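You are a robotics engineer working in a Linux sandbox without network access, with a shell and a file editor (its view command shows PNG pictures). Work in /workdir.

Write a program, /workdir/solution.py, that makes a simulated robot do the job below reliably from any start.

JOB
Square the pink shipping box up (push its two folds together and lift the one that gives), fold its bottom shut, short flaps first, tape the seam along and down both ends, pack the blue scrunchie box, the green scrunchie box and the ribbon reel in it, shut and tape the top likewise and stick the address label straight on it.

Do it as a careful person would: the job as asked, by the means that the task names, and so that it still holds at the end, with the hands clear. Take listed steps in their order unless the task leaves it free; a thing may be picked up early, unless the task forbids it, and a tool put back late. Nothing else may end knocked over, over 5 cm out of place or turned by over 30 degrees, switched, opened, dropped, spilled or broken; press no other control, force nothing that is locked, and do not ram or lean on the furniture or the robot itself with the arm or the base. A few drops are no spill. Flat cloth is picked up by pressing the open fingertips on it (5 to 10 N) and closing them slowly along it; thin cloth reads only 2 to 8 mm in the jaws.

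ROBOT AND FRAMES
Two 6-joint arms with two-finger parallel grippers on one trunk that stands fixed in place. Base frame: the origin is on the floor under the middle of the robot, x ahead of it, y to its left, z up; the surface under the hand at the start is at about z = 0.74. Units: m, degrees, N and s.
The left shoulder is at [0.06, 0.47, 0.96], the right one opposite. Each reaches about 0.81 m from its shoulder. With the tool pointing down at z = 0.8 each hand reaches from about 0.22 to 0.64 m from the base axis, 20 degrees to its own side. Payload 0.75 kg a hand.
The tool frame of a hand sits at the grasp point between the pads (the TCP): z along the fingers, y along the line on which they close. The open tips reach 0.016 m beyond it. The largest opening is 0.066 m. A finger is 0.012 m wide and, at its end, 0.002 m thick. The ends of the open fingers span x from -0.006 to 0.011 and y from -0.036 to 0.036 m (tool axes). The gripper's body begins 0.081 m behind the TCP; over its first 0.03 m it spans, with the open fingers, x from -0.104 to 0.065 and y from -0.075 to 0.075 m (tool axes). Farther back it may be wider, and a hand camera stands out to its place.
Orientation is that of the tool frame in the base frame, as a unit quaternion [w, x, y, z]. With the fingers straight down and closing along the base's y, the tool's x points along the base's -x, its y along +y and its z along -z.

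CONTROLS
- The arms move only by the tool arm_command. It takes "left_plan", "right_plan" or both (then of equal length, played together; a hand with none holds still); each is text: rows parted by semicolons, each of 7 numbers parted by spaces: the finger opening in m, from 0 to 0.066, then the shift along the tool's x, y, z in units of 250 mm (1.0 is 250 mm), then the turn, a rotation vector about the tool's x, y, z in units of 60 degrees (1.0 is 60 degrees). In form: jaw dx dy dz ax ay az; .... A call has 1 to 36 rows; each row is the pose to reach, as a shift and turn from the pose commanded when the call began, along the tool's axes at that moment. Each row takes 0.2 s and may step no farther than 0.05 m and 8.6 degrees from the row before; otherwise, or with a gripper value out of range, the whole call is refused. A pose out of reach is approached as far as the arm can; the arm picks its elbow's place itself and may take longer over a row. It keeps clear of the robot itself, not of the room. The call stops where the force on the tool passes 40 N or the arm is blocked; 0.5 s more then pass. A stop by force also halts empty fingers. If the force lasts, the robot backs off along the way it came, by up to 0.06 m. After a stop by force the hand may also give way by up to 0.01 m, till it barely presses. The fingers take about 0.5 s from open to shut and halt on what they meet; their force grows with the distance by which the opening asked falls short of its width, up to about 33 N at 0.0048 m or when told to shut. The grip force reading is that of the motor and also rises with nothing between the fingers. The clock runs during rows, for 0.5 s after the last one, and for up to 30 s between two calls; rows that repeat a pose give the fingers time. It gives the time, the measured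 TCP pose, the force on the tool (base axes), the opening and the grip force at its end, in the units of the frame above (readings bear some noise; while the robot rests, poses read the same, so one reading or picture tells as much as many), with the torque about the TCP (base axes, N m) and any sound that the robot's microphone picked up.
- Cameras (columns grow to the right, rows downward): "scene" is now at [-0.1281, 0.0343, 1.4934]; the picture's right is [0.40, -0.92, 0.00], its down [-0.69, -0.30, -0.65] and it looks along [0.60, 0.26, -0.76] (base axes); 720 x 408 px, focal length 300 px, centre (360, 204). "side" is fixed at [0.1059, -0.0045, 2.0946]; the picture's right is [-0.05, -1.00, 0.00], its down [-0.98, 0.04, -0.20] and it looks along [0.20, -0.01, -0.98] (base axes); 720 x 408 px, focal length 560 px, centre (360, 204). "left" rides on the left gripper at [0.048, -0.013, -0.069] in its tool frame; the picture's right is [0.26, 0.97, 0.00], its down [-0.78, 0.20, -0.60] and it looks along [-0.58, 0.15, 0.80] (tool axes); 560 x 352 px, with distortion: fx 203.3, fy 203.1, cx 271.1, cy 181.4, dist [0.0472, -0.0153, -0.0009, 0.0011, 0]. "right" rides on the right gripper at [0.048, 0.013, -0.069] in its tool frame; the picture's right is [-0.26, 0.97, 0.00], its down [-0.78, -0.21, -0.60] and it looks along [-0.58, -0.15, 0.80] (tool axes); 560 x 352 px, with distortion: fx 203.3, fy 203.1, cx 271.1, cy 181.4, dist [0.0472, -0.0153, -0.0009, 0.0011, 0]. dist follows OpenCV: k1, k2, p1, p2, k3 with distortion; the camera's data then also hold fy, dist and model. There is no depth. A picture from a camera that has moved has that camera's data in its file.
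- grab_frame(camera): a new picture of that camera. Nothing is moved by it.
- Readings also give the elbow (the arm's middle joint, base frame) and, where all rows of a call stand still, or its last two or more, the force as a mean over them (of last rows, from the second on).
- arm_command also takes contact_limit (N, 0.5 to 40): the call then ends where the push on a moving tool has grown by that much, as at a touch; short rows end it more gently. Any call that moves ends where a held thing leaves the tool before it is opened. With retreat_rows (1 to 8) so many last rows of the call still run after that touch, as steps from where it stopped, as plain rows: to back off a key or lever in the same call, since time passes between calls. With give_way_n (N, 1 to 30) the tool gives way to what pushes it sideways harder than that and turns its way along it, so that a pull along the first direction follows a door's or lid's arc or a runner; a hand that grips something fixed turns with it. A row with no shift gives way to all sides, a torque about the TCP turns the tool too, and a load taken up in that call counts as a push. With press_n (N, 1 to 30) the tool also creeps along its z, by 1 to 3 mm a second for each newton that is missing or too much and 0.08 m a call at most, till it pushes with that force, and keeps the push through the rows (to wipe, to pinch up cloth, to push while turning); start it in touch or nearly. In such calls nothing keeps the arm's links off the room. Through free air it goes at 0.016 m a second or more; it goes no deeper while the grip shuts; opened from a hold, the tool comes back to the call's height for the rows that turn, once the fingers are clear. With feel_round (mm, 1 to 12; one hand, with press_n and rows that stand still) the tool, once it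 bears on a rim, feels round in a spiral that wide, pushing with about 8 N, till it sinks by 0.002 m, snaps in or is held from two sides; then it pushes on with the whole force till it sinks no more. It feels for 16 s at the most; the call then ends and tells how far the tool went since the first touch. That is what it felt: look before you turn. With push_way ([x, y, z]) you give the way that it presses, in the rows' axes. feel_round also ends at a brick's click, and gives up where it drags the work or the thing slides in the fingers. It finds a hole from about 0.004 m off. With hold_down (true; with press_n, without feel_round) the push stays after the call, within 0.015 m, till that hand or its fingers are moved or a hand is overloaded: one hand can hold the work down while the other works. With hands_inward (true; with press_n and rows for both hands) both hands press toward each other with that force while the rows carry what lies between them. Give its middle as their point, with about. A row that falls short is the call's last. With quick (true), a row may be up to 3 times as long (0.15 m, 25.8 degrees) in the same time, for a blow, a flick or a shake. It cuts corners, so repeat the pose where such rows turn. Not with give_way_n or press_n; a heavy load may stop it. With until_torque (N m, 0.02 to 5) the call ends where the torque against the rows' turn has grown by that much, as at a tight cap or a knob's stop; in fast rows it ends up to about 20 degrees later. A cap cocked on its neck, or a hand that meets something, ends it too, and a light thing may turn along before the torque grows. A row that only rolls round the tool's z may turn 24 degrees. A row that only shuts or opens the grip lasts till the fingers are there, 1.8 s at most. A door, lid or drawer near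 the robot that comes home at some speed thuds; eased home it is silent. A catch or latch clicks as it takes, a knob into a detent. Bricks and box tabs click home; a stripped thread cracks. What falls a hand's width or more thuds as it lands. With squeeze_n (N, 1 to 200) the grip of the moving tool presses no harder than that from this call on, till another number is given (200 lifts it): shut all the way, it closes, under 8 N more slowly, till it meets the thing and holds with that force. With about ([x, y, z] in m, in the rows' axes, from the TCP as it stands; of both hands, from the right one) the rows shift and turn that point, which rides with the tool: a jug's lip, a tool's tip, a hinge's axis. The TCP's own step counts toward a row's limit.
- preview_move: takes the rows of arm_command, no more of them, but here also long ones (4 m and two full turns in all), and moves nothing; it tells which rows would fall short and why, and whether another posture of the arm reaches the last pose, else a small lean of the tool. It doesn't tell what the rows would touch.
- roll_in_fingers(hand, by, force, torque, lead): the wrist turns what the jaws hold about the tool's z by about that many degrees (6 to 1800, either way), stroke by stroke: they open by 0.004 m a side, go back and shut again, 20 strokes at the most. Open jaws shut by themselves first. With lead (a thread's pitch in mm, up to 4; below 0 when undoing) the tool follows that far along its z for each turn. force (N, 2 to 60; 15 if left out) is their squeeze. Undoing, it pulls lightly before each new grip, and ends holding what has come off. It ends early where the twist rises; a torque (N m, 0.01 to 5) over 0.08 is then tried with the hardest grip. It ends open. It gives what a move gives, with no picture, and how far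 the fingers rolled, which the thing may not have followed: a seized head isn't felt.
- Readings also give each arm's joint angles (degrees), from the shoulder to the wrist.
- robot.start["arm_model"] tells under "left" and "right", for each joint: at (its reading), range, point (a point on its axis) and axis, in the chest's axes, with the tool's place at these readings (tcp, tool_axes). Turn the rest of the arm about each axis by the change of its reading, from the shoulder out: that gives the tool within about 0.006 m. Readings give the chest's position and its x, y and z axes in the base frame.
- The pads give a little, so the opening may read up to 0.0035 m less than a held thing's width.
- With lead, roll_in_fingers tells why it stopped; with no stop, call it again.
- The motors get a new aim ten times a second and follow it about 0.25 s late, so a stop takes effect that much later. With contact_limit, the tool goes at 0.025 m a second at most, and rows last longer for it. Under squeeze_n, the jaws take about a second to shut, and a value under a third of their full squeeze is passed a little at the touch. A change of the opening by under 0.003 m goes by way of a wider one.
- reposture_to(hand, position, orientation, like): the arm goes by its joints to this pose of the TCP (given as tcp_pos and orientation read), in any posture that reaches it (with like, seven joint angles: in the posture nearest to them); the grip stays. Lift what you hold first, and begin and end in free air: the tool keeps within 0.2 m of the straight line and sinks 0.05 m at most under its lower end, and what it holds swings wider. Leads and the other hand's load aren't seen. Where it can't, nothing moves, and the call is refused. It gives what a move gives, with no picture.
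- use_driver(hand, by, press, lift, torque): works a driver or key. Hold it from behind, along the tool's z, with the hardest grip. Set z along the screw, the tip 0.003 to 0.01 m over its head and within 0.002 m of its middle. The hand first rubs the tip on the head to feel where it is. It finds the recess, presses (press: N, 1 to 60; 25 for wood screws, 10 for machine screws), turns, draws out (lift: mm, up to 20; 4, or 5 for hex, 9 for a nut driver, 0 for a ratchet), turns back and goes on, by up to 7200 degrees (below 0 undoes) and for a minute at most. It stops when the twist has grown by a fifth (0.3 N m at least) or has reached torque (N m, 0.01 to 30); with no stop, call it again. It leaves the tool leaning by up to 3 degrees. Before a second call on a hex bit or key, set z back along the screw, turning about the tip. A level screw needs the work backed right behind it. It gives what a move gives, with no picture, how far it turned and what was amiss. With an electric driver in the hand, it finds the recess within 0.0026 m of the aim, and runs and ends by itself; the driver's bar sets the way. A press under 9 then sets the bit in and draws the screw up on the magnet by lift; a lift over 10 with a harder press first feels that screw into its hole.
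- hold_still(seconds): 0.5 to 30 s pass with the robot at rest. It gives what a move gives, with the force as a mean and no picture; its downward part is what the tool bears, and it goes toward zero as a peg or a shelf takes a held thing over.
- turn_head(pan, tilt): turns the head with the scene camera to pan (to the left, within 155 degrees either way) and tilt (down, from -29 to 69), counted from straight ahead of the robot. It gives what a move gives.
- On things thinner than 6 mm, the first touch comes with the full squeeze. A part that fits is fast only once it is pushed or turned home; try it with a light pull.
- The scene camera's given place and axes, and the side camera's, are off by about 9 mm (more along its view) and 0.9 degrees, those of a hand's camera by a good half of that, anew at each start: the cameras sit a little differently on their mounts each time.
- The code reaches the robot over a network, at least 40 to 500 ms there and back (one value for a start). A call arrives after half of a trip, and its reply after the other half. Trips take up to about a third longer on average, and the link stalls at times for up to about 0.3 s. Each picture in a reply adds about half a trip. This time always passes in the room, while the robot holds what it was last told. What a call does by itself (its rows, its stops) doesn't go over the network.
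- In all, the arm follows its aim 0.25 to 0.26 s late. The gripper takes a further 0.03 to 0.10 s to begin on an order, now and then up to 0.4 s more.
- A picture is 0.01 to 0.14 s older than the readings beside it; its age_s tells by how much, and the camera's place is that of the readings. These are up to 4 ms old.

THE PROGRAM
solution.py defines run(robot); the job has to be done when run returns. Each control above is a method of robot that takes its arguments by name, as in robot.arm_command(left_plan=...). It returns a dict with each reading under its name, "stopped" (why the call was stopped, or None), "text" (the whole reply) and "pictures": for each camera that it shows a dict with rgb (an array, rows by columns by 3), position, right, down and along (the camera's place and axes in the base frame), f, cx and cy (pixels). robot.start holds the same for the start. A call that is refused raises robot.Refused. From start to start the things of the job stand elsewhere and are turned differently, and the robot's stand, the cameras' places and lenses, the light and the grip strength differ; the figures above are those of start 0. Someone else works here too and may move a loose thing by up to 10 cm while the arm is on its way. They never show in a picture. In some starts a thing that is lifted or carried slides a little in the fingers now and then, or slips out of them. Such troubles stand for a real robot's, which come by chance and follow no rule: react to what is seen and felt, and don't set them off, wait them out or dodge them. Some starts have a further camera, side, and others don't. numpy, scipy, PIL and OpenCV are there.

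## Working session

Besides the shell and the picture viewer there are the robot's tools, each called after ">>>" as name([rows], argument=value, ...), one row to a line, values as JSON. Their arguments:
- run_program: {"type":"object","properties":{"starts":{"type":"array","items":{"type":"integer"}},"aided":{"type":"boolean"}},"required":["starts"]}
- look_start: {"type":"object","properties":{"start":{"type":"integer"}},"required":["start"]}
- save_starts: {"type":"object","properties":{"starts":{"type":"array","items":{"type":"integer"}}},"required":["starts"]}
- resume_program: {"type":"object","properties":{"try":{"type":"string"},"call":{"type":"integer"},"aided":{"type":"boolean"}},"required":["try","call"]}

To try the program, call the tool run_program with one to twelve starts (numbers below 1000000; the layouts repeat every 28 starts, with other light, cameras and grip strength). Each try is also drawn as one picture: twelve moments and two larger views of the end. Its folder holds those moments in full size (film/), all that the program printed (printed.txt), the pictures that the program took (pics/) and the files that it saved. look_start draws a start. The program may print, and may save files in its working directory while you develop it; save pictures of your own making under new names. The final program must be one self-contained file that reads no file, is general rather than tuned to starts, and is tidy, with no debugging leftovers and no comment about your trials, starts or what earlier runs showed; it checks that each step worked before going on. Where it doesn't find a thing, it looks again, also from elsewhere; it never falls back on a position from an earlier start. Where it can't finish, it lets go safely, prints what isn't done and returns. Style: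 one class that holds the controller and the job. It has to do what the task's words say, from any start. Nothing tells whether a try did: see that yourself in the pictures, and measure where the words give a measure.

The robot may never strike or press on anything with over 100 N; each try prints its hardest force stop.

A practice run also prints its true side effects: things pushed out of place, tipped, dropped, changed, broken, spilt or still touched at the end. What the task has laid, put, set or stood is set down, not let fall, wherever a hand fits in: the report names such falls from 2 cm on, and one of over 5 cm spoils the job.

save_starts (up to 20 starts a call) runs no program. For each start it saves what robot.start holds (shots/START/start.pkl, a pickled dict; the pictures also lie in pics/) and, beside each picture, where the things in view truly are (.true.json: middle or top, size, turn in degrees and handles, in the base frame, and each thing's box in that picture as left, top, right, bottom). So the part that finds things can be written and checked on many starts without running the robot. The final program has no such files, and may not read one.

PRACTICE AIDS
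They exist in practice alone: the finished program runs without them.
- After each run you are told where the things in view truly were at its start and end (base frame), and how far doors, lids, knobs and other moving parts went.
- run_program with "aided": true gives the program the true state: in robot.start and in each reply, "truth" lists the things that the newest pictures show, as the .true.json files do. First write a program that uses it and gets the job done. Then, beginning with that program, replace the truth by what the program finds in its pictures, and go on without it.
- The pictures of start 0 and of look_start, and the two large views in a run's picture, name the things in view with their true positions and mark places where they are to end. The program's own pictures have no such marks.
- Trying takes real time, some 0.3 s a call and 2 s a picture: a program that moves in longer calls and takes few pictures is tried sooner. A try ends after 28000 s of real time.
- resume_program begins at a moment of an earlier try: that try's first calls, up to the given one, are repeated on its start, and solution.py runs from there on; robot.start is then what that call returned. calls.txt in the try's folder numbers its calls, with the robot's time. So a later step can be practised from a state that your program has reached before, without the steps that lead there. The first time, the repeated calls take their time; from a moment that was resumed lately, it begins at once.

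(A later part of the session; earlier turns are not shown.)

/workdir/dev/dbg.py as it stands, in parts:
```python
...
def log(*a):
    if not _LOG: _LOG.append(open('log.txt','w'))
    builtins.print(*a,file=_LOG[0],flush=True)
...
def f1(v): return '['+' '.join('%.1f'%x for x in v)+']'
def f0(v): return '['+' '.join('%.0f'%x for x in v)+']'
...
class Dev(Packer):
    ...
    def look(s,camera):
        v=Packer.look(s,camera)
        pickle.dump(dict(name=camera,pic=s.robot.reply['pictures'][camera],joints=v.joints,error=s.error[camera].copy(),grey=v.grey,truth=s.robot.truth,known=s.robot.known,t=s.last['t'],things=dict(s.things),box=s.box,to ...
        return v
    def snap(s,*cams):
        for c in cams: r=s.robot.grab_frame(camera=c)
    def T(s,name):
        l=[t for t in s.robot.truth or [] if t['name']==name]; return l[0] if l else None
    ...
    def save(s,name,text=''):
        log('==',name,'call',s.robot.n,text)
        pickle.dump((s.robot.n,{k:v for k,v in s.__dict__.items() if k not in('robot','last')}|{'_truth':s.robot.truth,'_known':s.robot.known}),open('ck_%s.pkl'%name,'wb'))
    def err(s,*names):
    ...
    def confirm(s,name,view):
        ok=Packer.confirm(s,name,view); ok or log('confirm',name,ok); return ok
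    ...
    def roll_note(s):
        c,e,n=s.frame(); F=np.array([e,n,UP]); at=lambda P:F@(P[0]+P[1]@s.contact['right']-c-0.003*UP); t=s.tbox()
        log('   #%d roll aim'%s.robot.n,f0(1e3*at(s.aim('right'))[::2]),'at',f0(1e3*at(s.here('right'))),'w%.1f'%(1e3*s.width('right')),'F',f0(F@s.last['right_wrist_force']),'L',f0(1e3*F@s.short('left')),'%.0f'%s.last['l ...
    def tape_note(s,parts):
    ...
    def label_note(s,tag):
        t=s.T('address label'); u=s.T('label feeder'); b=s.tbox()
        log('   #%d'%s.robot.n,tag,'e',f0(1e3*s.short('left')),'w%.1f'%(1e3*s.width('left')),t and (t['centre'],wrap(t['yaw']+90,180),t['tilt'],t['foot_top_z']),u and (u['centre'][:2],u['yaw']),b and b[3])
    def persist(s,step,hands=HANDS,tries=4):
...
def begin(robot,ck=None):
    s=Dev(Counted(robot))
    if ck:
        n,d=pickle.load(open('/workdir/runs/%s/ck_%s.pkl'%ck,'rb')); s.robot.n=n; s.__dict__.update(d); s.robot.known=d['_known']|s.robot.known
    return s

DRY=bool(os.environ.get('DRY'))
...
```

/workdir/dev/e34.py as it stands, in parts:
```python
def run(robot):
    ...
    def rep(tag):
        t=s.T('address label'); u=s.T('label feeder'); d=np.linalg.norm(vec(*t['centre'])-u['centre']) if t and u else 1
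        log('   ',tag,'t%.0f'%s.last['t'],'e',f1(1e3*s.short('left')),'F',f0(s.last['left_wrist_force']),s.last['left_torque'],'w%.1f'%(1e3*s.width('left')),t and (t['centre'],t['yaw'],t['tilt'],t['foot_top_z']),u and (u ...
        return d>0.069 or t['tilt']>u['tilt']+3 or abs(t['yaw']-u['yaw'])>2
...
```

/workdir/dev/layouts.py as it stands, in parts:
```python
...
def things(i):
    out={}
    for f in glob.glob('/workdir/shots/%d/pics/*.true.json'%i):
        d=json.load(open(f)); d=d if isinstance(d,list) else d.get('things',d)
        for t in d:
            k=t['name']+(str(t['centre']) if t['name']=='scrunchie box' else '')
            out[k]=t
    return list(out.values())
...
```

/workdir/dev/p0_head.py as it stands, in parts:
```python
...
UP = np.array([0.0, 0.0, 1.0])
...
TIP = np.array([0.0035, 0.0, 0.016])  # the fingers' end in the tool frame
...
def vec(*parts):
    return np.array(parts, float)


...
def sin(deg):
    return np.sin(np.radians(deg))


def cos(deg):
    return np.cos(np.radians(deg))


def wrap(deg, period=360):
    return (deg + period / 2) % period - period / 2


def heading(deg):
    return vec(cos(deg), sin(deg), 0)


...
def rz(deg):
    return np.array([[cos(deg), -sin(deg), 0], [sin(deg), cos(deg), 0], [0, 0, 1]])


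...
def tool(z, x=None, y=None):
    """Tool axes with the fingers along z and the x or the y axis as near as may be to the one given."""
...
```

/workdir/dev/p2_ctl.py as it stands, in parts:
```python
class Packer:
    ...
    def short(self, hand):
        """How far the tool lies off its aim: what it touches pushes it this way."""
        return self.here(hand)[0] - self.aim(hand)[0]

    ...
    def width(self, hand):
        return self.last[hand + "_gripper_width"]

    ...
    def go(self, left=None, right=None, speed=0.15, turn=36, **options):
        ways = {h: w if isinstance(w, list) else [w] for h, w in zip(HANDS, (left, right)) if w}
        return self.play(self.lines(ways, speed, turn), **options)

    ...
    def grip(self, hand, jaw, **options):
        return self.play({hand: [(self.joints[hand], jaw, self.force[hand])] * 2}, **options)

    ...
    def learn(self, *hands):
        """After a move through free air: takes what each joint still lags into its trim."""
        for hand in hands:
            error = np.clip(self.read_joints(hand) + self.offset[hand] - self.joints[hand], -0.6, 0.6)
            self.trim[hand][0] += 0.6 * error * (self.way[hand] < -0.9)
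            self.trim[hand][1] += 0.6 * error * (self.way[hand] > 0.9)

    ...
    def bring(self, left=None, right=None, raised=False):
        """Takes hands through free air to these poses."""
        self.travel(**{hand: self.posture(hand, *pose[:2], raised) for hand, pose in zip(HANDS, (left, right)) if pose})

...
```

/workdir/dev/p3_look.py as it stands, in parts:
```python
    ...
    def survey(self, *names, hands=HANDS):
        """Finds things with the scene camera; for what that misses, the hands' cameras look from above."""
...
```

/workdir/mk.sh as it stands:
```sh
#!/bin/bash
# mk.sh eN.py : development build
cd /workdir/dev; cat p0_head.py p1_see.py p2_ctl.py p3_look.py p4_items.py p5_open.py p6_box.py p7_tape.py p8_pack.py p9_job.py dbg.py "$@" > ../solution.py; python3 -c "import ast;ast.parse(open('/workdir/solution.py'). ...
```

View /workdir/tmp/a.png

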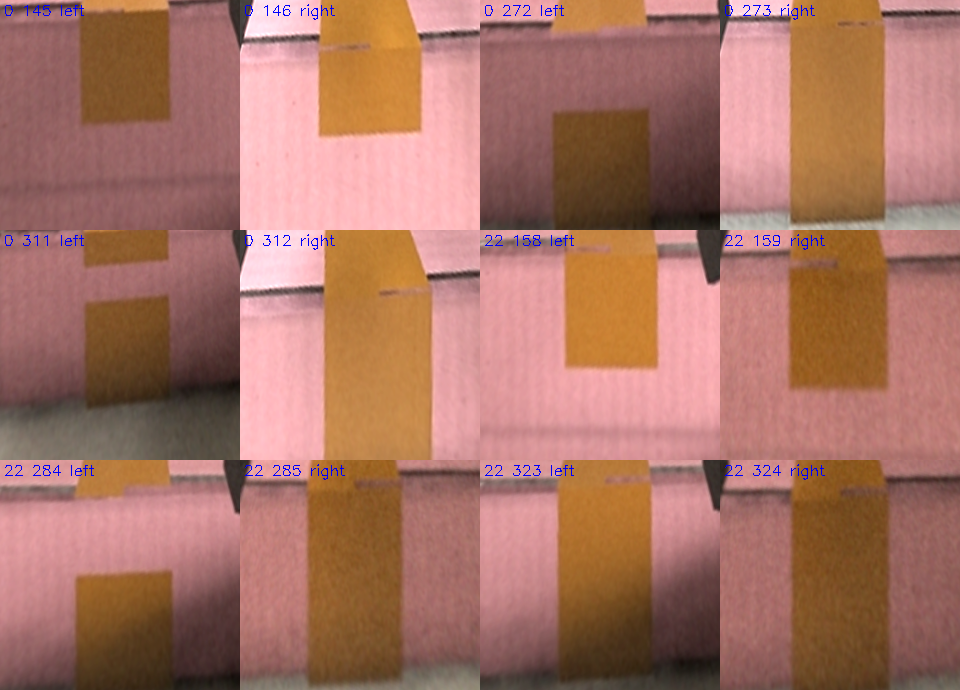

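```bash
cd /workdir/dev; for f in e28 e29 e30 e31 e32 e33 e34 e35; do echo "#### $f"; cut -c1-240 $f.py | grep -v "^\s*log(\|def rep\|s.snap\|t=s.T" | head -22; done | head -150
```

```text
#### e28
def run(robot):
    s=begin(robot,('050_start3','a')); s.verbose=False
    L=vec(.596,.204,.816); f=heading(13); a=heading(103)
    def P(fw,side,up,pitch=20):
        R=tool(f*cos(pitch)-UP*sin(pitch),x=-a); return L+fw*f+side*a+up*UP-R@TIP,R
    s.go(left=[(*P(-0.05,-0.028,0.015),0.0),P(-0.024,-0.028,0.012)],speed=0.05); rep('above corner')
    for up in (0.003,-0.003,-0.009,-0.015):
        s.go(left=P(-0.024,-0.028,up),speed=0.03); rep(up)
    s.go(left=[P(-0.024,-0.028,0.012),P(-0.024,0,0.012)],speed=0.05); rep('above middle')
    for up in (0.003,-0.003,-0.009,-0.015):
        s.go(left=P(-0.024,0,up),speed=0.03); rep(up)
    s.go(left=[P(-0.024,0,0.012),P(-0.05,0,0.012),(*P(-0.05,0,0.0,8),0.024),P(-0.011,0,0.0,8)],speed=0.05); rep('deep')
    for k,(fw,up,pitch) in enumerate(((-0.011,0.005,8),(-0.011,0.012,8),(-0.011,0.02,8),(-0.011,0,8),(-0.013,-0.01,8),(-0.016,-0.02,8),(-0.025,-0.025,8))):
        ok=s.go(left=P(fw,0,up,pitch),speed=0.03,turn=15); rep((fw,up))
        if not ok: break
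    s.save('b')
#### e29
def run(robot):
    s=begin(robot,('050_start3','a')); s.verbose=False
    L=vec(.596,.204,.816); f=heading(13); a=heading(103)
    def P(fw,side,up,pitch=20):
        R=tool(f*cos(pitch)-UP*sin(pitch),x=-a); return L+fw*f+side*a+up*UP-R@TIP,R
    s.go(left=[(*P(-0.05,0,0.012,8),0.04),P(-0.016,0,0.012,8)],speed=0.05); rep('under')
    for up in (0.018,0.022,0.026,0.03,0.035,0.04,0.05):
        s.go(left=P(-0.016,0,up,8),speed=0.03); rep(up)
        if s.short('left')[2]<-0.012: break
    s.save('b')
#### e30
def run(robot):
    s=calibrated(robot); s.verbose=False
    L=vec(.596,.204,.816); f=heading(13); a=heading(103)
    def P(fw,side,up,pitch=20):
        R=tool(f*cos(pitch)-UP*sin(pitch),x=-a); return L+fw*f+side*a+up*UP-R@TIP,R
    s.jump('left',*P(-0.09,0,0.1),raised=True)
    s.go(left=[(*P(-0.06,0,0.003),0.02)],speed=0.08); s.learn('left'); s.save('a')
    s.go(left=[P(-0.018,0,0.003)],speed=0.05); rep('in')
    for fw,up in ((-0.023,0.003),(-0.028,0.003),(-0.034,0.003),(-0.034,0.01),(-0.034,0.018),(-0.045,0.018)):
        s.go(left=P(fw,0,up),speed=0.03); rep((fw,up))
    s.save('b')
#### e31
def run(robot):
    s=begin(robot,('050_start3','a')); s.verbose=False
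    L=vec(.596,.204,.816); f=heading(13); a=heading(103)
    def P(fw,side,up,pitch=20,roll=0,yaw=0):
        R=rz(yaw)@turned(roll*f)@tool(f*cos(pitch)-UP*sin(pitch),x=-a); return L+fw*f+side*a+up*UP-R@TIP,R
        return d>0.078
    s.go(left=[(*P(-0.05,0,0.0,5),0.02),P(-0.012,0,0.0,5)],speed=0.05); rep('in')
    d=0.002+s.short('left')@f-0.001; s.go(left=P(d,0,0.001,5),speed=0.02); rep('back %.4f'%d)
    for v in ((d-0.008,0,0.001,5),(d,0,0.001,5),(d,0,0.012,5),(d,0,0.001,5),(d,0,0.002,5,12),(d,0,0.002,5,-12),(d,0,0.001,5),(d,0,0.001,5,0,8),(d,0,0.001,5),(d,0,0.003,-8),(d,0,0.012,-8)):
        ok=s.go(left=P(*v),speed=0.03,turn=15)
        if rep(np.round(v,3)) or not ok: break
    s.save('b')
#### e32
def run(robot):
    s=begin(robot,('050_start3','a')); s.verbose=False
    f=heading(13); a=heading(103)
    def P(fw,side,up,pitch=20,roll=0,yaw=0):
        R=rz(yaw)@turned(roll*f)@tool(f*cos(pitch)-UP*sin(pitch),x=-a); return L+fw*f+side*a+up*UP-R@TIP,R
        return d>0.069 or t['tilt']>u['tilt']+3
    L=vec(.596,.204,.816)
    s.go(left=[(*P(-0.05,0,0.0,5),0.02),P(-0.014,0,0.0,5)],speed=0.05); rep('in')
    done=False
    for d in(-0.010,-0.008,-0.006,-0.004):
        s.go(left=P(d,0,0.0,5),speed=0.02); s.grip('left',0); rep('gripped %.3f'%d)
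        if s.width('left')>0.002: break
        s.go(left=P(d-0.006,0,0.0,5),speed=0.03); done=rep('pull')
        if done: break
        s.go(left=P(d,0,0.0,5),speed=0.03); s.grip('left',0.02); L[:2]=s.T('address label')['centre'][:2]
    if not done:
        d=-0.016
        s.grip('left',0.02); s.go(left=P(d,0,0.002,12),speed=0.03); s.grip('left',0); rep('again')
        for v in ((d,0,0.002,12,15),(d,0,0.002,12,30),(d-0.006,0,0.008,12,30),(d,0,0.002,12,0),(d,0,0.002,12,0,15),(d,0,0.002,12,0,0),(d+0.008,0,0.002,12,0,0)):
            ok=s.go(left=P(*v),speed=0.03,turn=15)
            done=rep(str(v))
            if done or not ok: break
#### e33
def run(robot):
    s=begin(robot,('050_start3','a')); s.verbose=False
    f=heading(13); a=heading(103)
    def P(fw,side,up,pitch=20,roll=0,yaw=0):
        R=rz(yaw)@turned(roll*f)@tool(f*cos(pitch)-UP*sin(pitch),x=-a); return L+fw*f+side*a+up*UP-R@TIP,R
        return d>0.069 or t['tilt']>u['tilt']+3 or abs(t['yaw']-u['yaw'])>2
    L=vec(.596,.204,.816)
    s.go(left=[(*P(-0.05,0,0.002,12),0.02),P(d,0,0.002,12)],speed=0.05); rep('in')
    s.grip('left',0); rep('gripped')
    for yaw in (3,6,9,12,15,20,10,0,-10,-20):
        ok=s.go(left=P(d,0,0.002,12,0,yaw),speed=0.03,turn=15)
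        done=rep(yaw)
        if done or not ok: break
    if done:
    s.save('b')
#### e34
def run(robot):
    s=begin(robot,('050_start3','a')); s.verbose=False
    f=heading(13); a=heading(103)
    def P(fw,side,up,pitch=20,roll=0,yaw=0):
        R=rz(yaw)@turned(roll*f)@tool(f*cos(pitch)-UP*sin(pitch),x=-a); return L+fw*f+side*a+up*UP-R@TIP,R
        return d>0.069 or t['tilt']>u['tilt']+3 or abs(t['yaw']-u['yaw'])>2
    L=vec(.596,.204,.816)
    for side in (0.026,0.013,-0.026,-0.013):
        s.go(left=[(*P(-0.04,side,0.002,12),0.02),P(d,side,0.002,12)],speed=0.05)
        s.grip('left',0); done=rep('gripped %.3f'%side)
        if not done: s.go(left=P(d-0.006,side,0.005,12),speed=0.03); done=rep('pull')
        if done: break
        s.go(left=P(d,side,0.002,12),speed=0.03); s.grip('left',0.02); s.go(left=P(-0.04,side,0.002,12),speed=0.05)
        if rep('left'): return
        L[:2]=s.T('address label')['centre'][:2]
    if done:
    s.save('b')
#### e35
def run(robot):
    s=begin(robot,('050_start3','a')); s.verbose=False
    f=heading(13); a=heading(103)
    def P(fw,side,up,pitch=20,roll=0,yaw=0):
        R=rz(yaw)@turned(roll*f)@tool(f*cos(pitch)-UP*sin(pitch),x=-a); return L+fw*f+side*a+up*UP-R@TIP,R
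        return d>0.069 or t['tilt']>u['tilt']+3 or abs(t['yaw']-u['yaw'])>2
    L=vec(.596,.204,.816)
    s.go(left=[(*P(-0.04,0,0.002,12),0.02),P(d,0,0.002,12)],speed=0.05)
    s.grip('left',0); rep('gripped')
    s.go(left=[P(d-0.045,0,0.002,12),P(d-0.045,0,0.002,12),P(d-0.02,0,0.002,12)],speed=0.3); done=rep('tug')
    if not done:
        L[:2]=s.T('address label')['centre'][:2]
        s.go(left=[P(d,0,0.002,12)],speed=0.05); rep('rest')
        for up in(0.045,):
            s.go(left=[P(d,0,up,12),P(d,0,up,12),P(d,0,0.002,12)],speed=0.3); done=rep('flick')
    s.save('b')
```

```bash
cd /workdir/dev; grep -a "== s1 " ../runs/068_start*/log.txt; cat > lab.py <<'E'
class Lab(Dev):
    def ready(s):
        s.survey("label"); seen=s.things["label"]; s.jaw["left"]=0.02
        s.bring(left=(vec(*seen[:2], 0.9) - 0.085 * heading(seen[2]), tool(0.2 * heading(seen[2]) - UP, x=-heading(seen[2]))))
        s.confirm("label", s.look("left")); s.err('label'); s.L=s.things['label']
        s.bring(left=s.P(-0.07,up=0.03), raised=True); s.go(left=[s.P(-0.05)],speed=.08); s.learn('left'); s.snap('scene')
    def P(s,f,pitch=12,yaw=0,roll=0,up=0.0,out=0.0,side=0.0,pull=0.0):
        """tips at f when flat; turned about the hinge at f=-.01"""
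        h=heading(s.L[2]+yaw); z=cos(pitch)*h-sin(pitch)*UP; R=tool(z,x=heading(s.L[2]+yaw-90))@rz(roll)
        hinge=vec(*s.L[:2],0.8165+up)-0.01*heading(s.L[2])+side*heading(s.L[2]+90)
        return hinge+(f+0.01-out)*z-R@TIP,R,None,-pull*z
    def rep(s,tag):
        t=s.T('address label'); u=s.T('label feeder'); h=heading(s.L[2]); F=np.array([h,heading(s.L[2]+90),UP])
        if not t or not u: log(tag,'unseen'); return False
        d=vec(*t['centre'])-u['centre']
        log('#%d'%s.robot.n,tag,'e',f0(1e3*F@s.short('left')),'F',f0(F@s.last['left_wrist_force']),'T',f1(F@s.last['left_torque']),'w%.1f'%(1e3*s.width('left')),'lab',f0(1e3*F@d),wrap(t['yaw']-u['yaw'],180),t['tilt'],t['foot_top_z'],'feeder',u['centre'],u['yaw'],u['tilt'])
        return abs(wrap(t['yaw']-u['yaw'],180))>3 or t['tilt']>u['tilt']+4 or abs(np.linalg.norm(d[:2])-0.0535)>0.004
    def seq(s,*ways,**k):
        for w in ways:
            ok=s.go(left=[s.P(**(k|w))],speed=.04,turn=15)
            if s.rep(' '.join('%s=%g'%x for x in w.items())) and not DRY: log('FREE'); return True
            if not ok: return None
def lab(robot,ck=None):
    s=begin(robot,ck); s.__class__=Lab; return s
E
cat > e46.py <<'E'
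def main(robot):
    s=lab(robot,('068_start22','s1')); s.ready(); s.save('a')
    s.seq(dict(f=-.014)); s.grip('left',0); s.rep('shut')
    s.seq(*[dict(pitch=p,pull=q) for p,q in((12,4),(30,4),(45,4),(45,10),(60,4),(60,10),(75,4),(75,10),(90,4),(90,10))],f=-.014)
E
../mk.sh lab.py e46.py; W=0.002 python3 dry.py 22 068_start22 s1 | tail; cat ../tmp/dry/log.txt | cut -c1-100
```

```text
../runs/068_start0/log.txt:== s1 call 39 measuring the table t99
../runs/068_start20/log.txt:== s1 call 41 measuring the table t113
../runs/068_start22/log.txt:== s1 call 40 measuring the table t100
../runs/068_start3/log.txt:== s1 call 39 measuring the table t103
   ERR label [1 1] -0.7
== a call 45 
TIGHT left label -11 [0.495 0.233 0.821] ['seq', 'main', 'run', '<module>']
f=-0.014 unseen
TIGHT left blue box -6 [0.495 0.233 0.821] ['grip', 'main', 'run', '<module>']
shut unseen
TIGHT left blue box -6 [0.495 0.233 0.821] ['seq', 'main', 'run', '<module>']
pitch=12 pull=4 unseen
TIGHT left blue box -4 [0.496 0.233 0.822] ['seq', 'main', 'run', '<module>']
pitch=30 pull=4 unseen
TIGHT left label -0 [0.498 0.232 0.827] ['seq', 'main', 'run', '<module>']
pitch=45 pull=4 unseen
TIGHT left label 1 [0.501 0.232 0.831] ['seq', 'main', 'run', '<module>']
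pitch=45 pull=10 unseen
TIGHT left label 1 [0.502 0.232 0.831] ['seq', 'main', 'run', '<module>']
pitch=60 pull=4 unseen
TIGHT left label 2 [0.505 0.231 0.834] ['seq', 'main', 'run', '<module>']
pitch=60 pull=10 unseenTraceback (most recent call last):
  File "/workdir/dev/dry.py", line 38, in <module>
    m=M(); G['run'](m); print('dry ok, t %.0f'%m.t)
           ~~~~~~~~^^^
  File "/workdir/solution.py", line 1887, in run
    try: main(robot)
         ~~~~^^^^^^^
  File "/workdir/solution.py", line 1918, in main
    s.seq(*[dict(pitch=p,pull=q) for p,q in((12,4),(30,4),(45,4),(45,10),(60,4),(60,10),(75,4),(75,10),(90,4),(90,10))],f=-.014)
    ~~~~~^^^^^^^^^^^^^^^^^^^^^^^^^^^^^^^^^^^^^^^^^^^^^^^^^^^^^^^^^^^^^^^^^^^^^^^^^^^^^^^^^^^^^^^^^^^^^^^^^^^^^^^^^^^^^^^^^^^^^^^
  File "/workdir/solution.py", line 1910, in seq
    ok=s.go(left=[s.P(**(k|w))],speed=.04,turn=15)
  File "/workdir/solution.py", line 701, in go
    return self.play(self.lines(ways, speed, turn), **options)
                     ~~~~~~~~~~^^^^^^^^^^^^^^^^^^^
  File "/workdir/solution.py", line 694, in lines
    q[hand] = self.reach(hand, *blend(now[hand], goal[hand], i / steps), q[hand])
              ~~~~~~~~~~^^^^^^^^^^^^^^^^^^^^^^^^^^^^^^^^^^^^^^^^^^^^^^^^^^^^^^^^^
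  File "/workdir/solution.py", line 632, in reach
    raise Unreachable(f"the {hand} hand cannot reach {np.round(p, 3)}")
<run_path>.Unreachable: the left hand cannot reach [0.51  0.231 0.836]
```

```bash
cd /workdir; ls; cd dev; ls; wc -l p?_*.py dbg.py lab.py; cat ../mk.sh
```

```text
dev
last.sh
lib_view.py
mk.sh
pics
runs
shots
show.sh
solution.py
start0
tmp
all.sh
base.py
calfit.py
calfit2.py
calfit3.py
dbg.py
dry.py
e1.py
e10.py
e11.py
e12.py
e13.py
e14.py
e15.py
e16.py
e17.py
e18.py
e19.py
e2.py
e20.py
e21.py
e22.py
e23.py
e24.py
e25.py
e26.py
e27.py
e28.py
e29.py
e3.py
e30.py
e31.py
e32.py
e33.py
e34.py
e35.py
e36.py
e4.py
e40.py
e41.py
e42.py
e43.py
e44.py
e45.py
e46.py
e5.py
e6.py
e7.py
e8.py
e9.py
fl.py
geo.py
handview.py
lab.py
layouts.py
old_ctl.py
old_dbg.py
old_job.py
old_job2.py
p0_head.py
p1_see.py
p2_ctl.py
p3_look.py
p4_items.py
p5_open.py
p6_box.py
p7_tape.py
p8_pack.py
p9_job.py
t1.py
t2.py
t3.py
t4.py
tc.py
v0.py
v1.py
v10.py
v11.py
v12.py
v13.py
v14.py
v15.py
v2.py
v3.py
v4.py
v5.py
v6.py
v7.py
v8.py
v9.py
   186 p0_head.py
   372 p1_see.py
   289 p2_ctl.py
   152 p3_look.py
   110 p4_items.py
   172 p5_open.py
   163 p6_box.py
   133 p7_tape.py
   136 p8_pack.py
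    31 p9_job.py
   146 dbg.py
    24 lab.py
  1914 total
#!/bin/bash
# mk.sh eN.py : development build
cd /workdir/dev; cat p0_head.py p1_see.py p2_ctl.py p3_look.py p4_items.py p5_open.py p6_box.py p7_tape.py p8_pack.py p9_job.py dbg.py "$@" > ../solution.py; python3 -c "import ast;ast.parse(open('/workdir/solution.py').read())"
```

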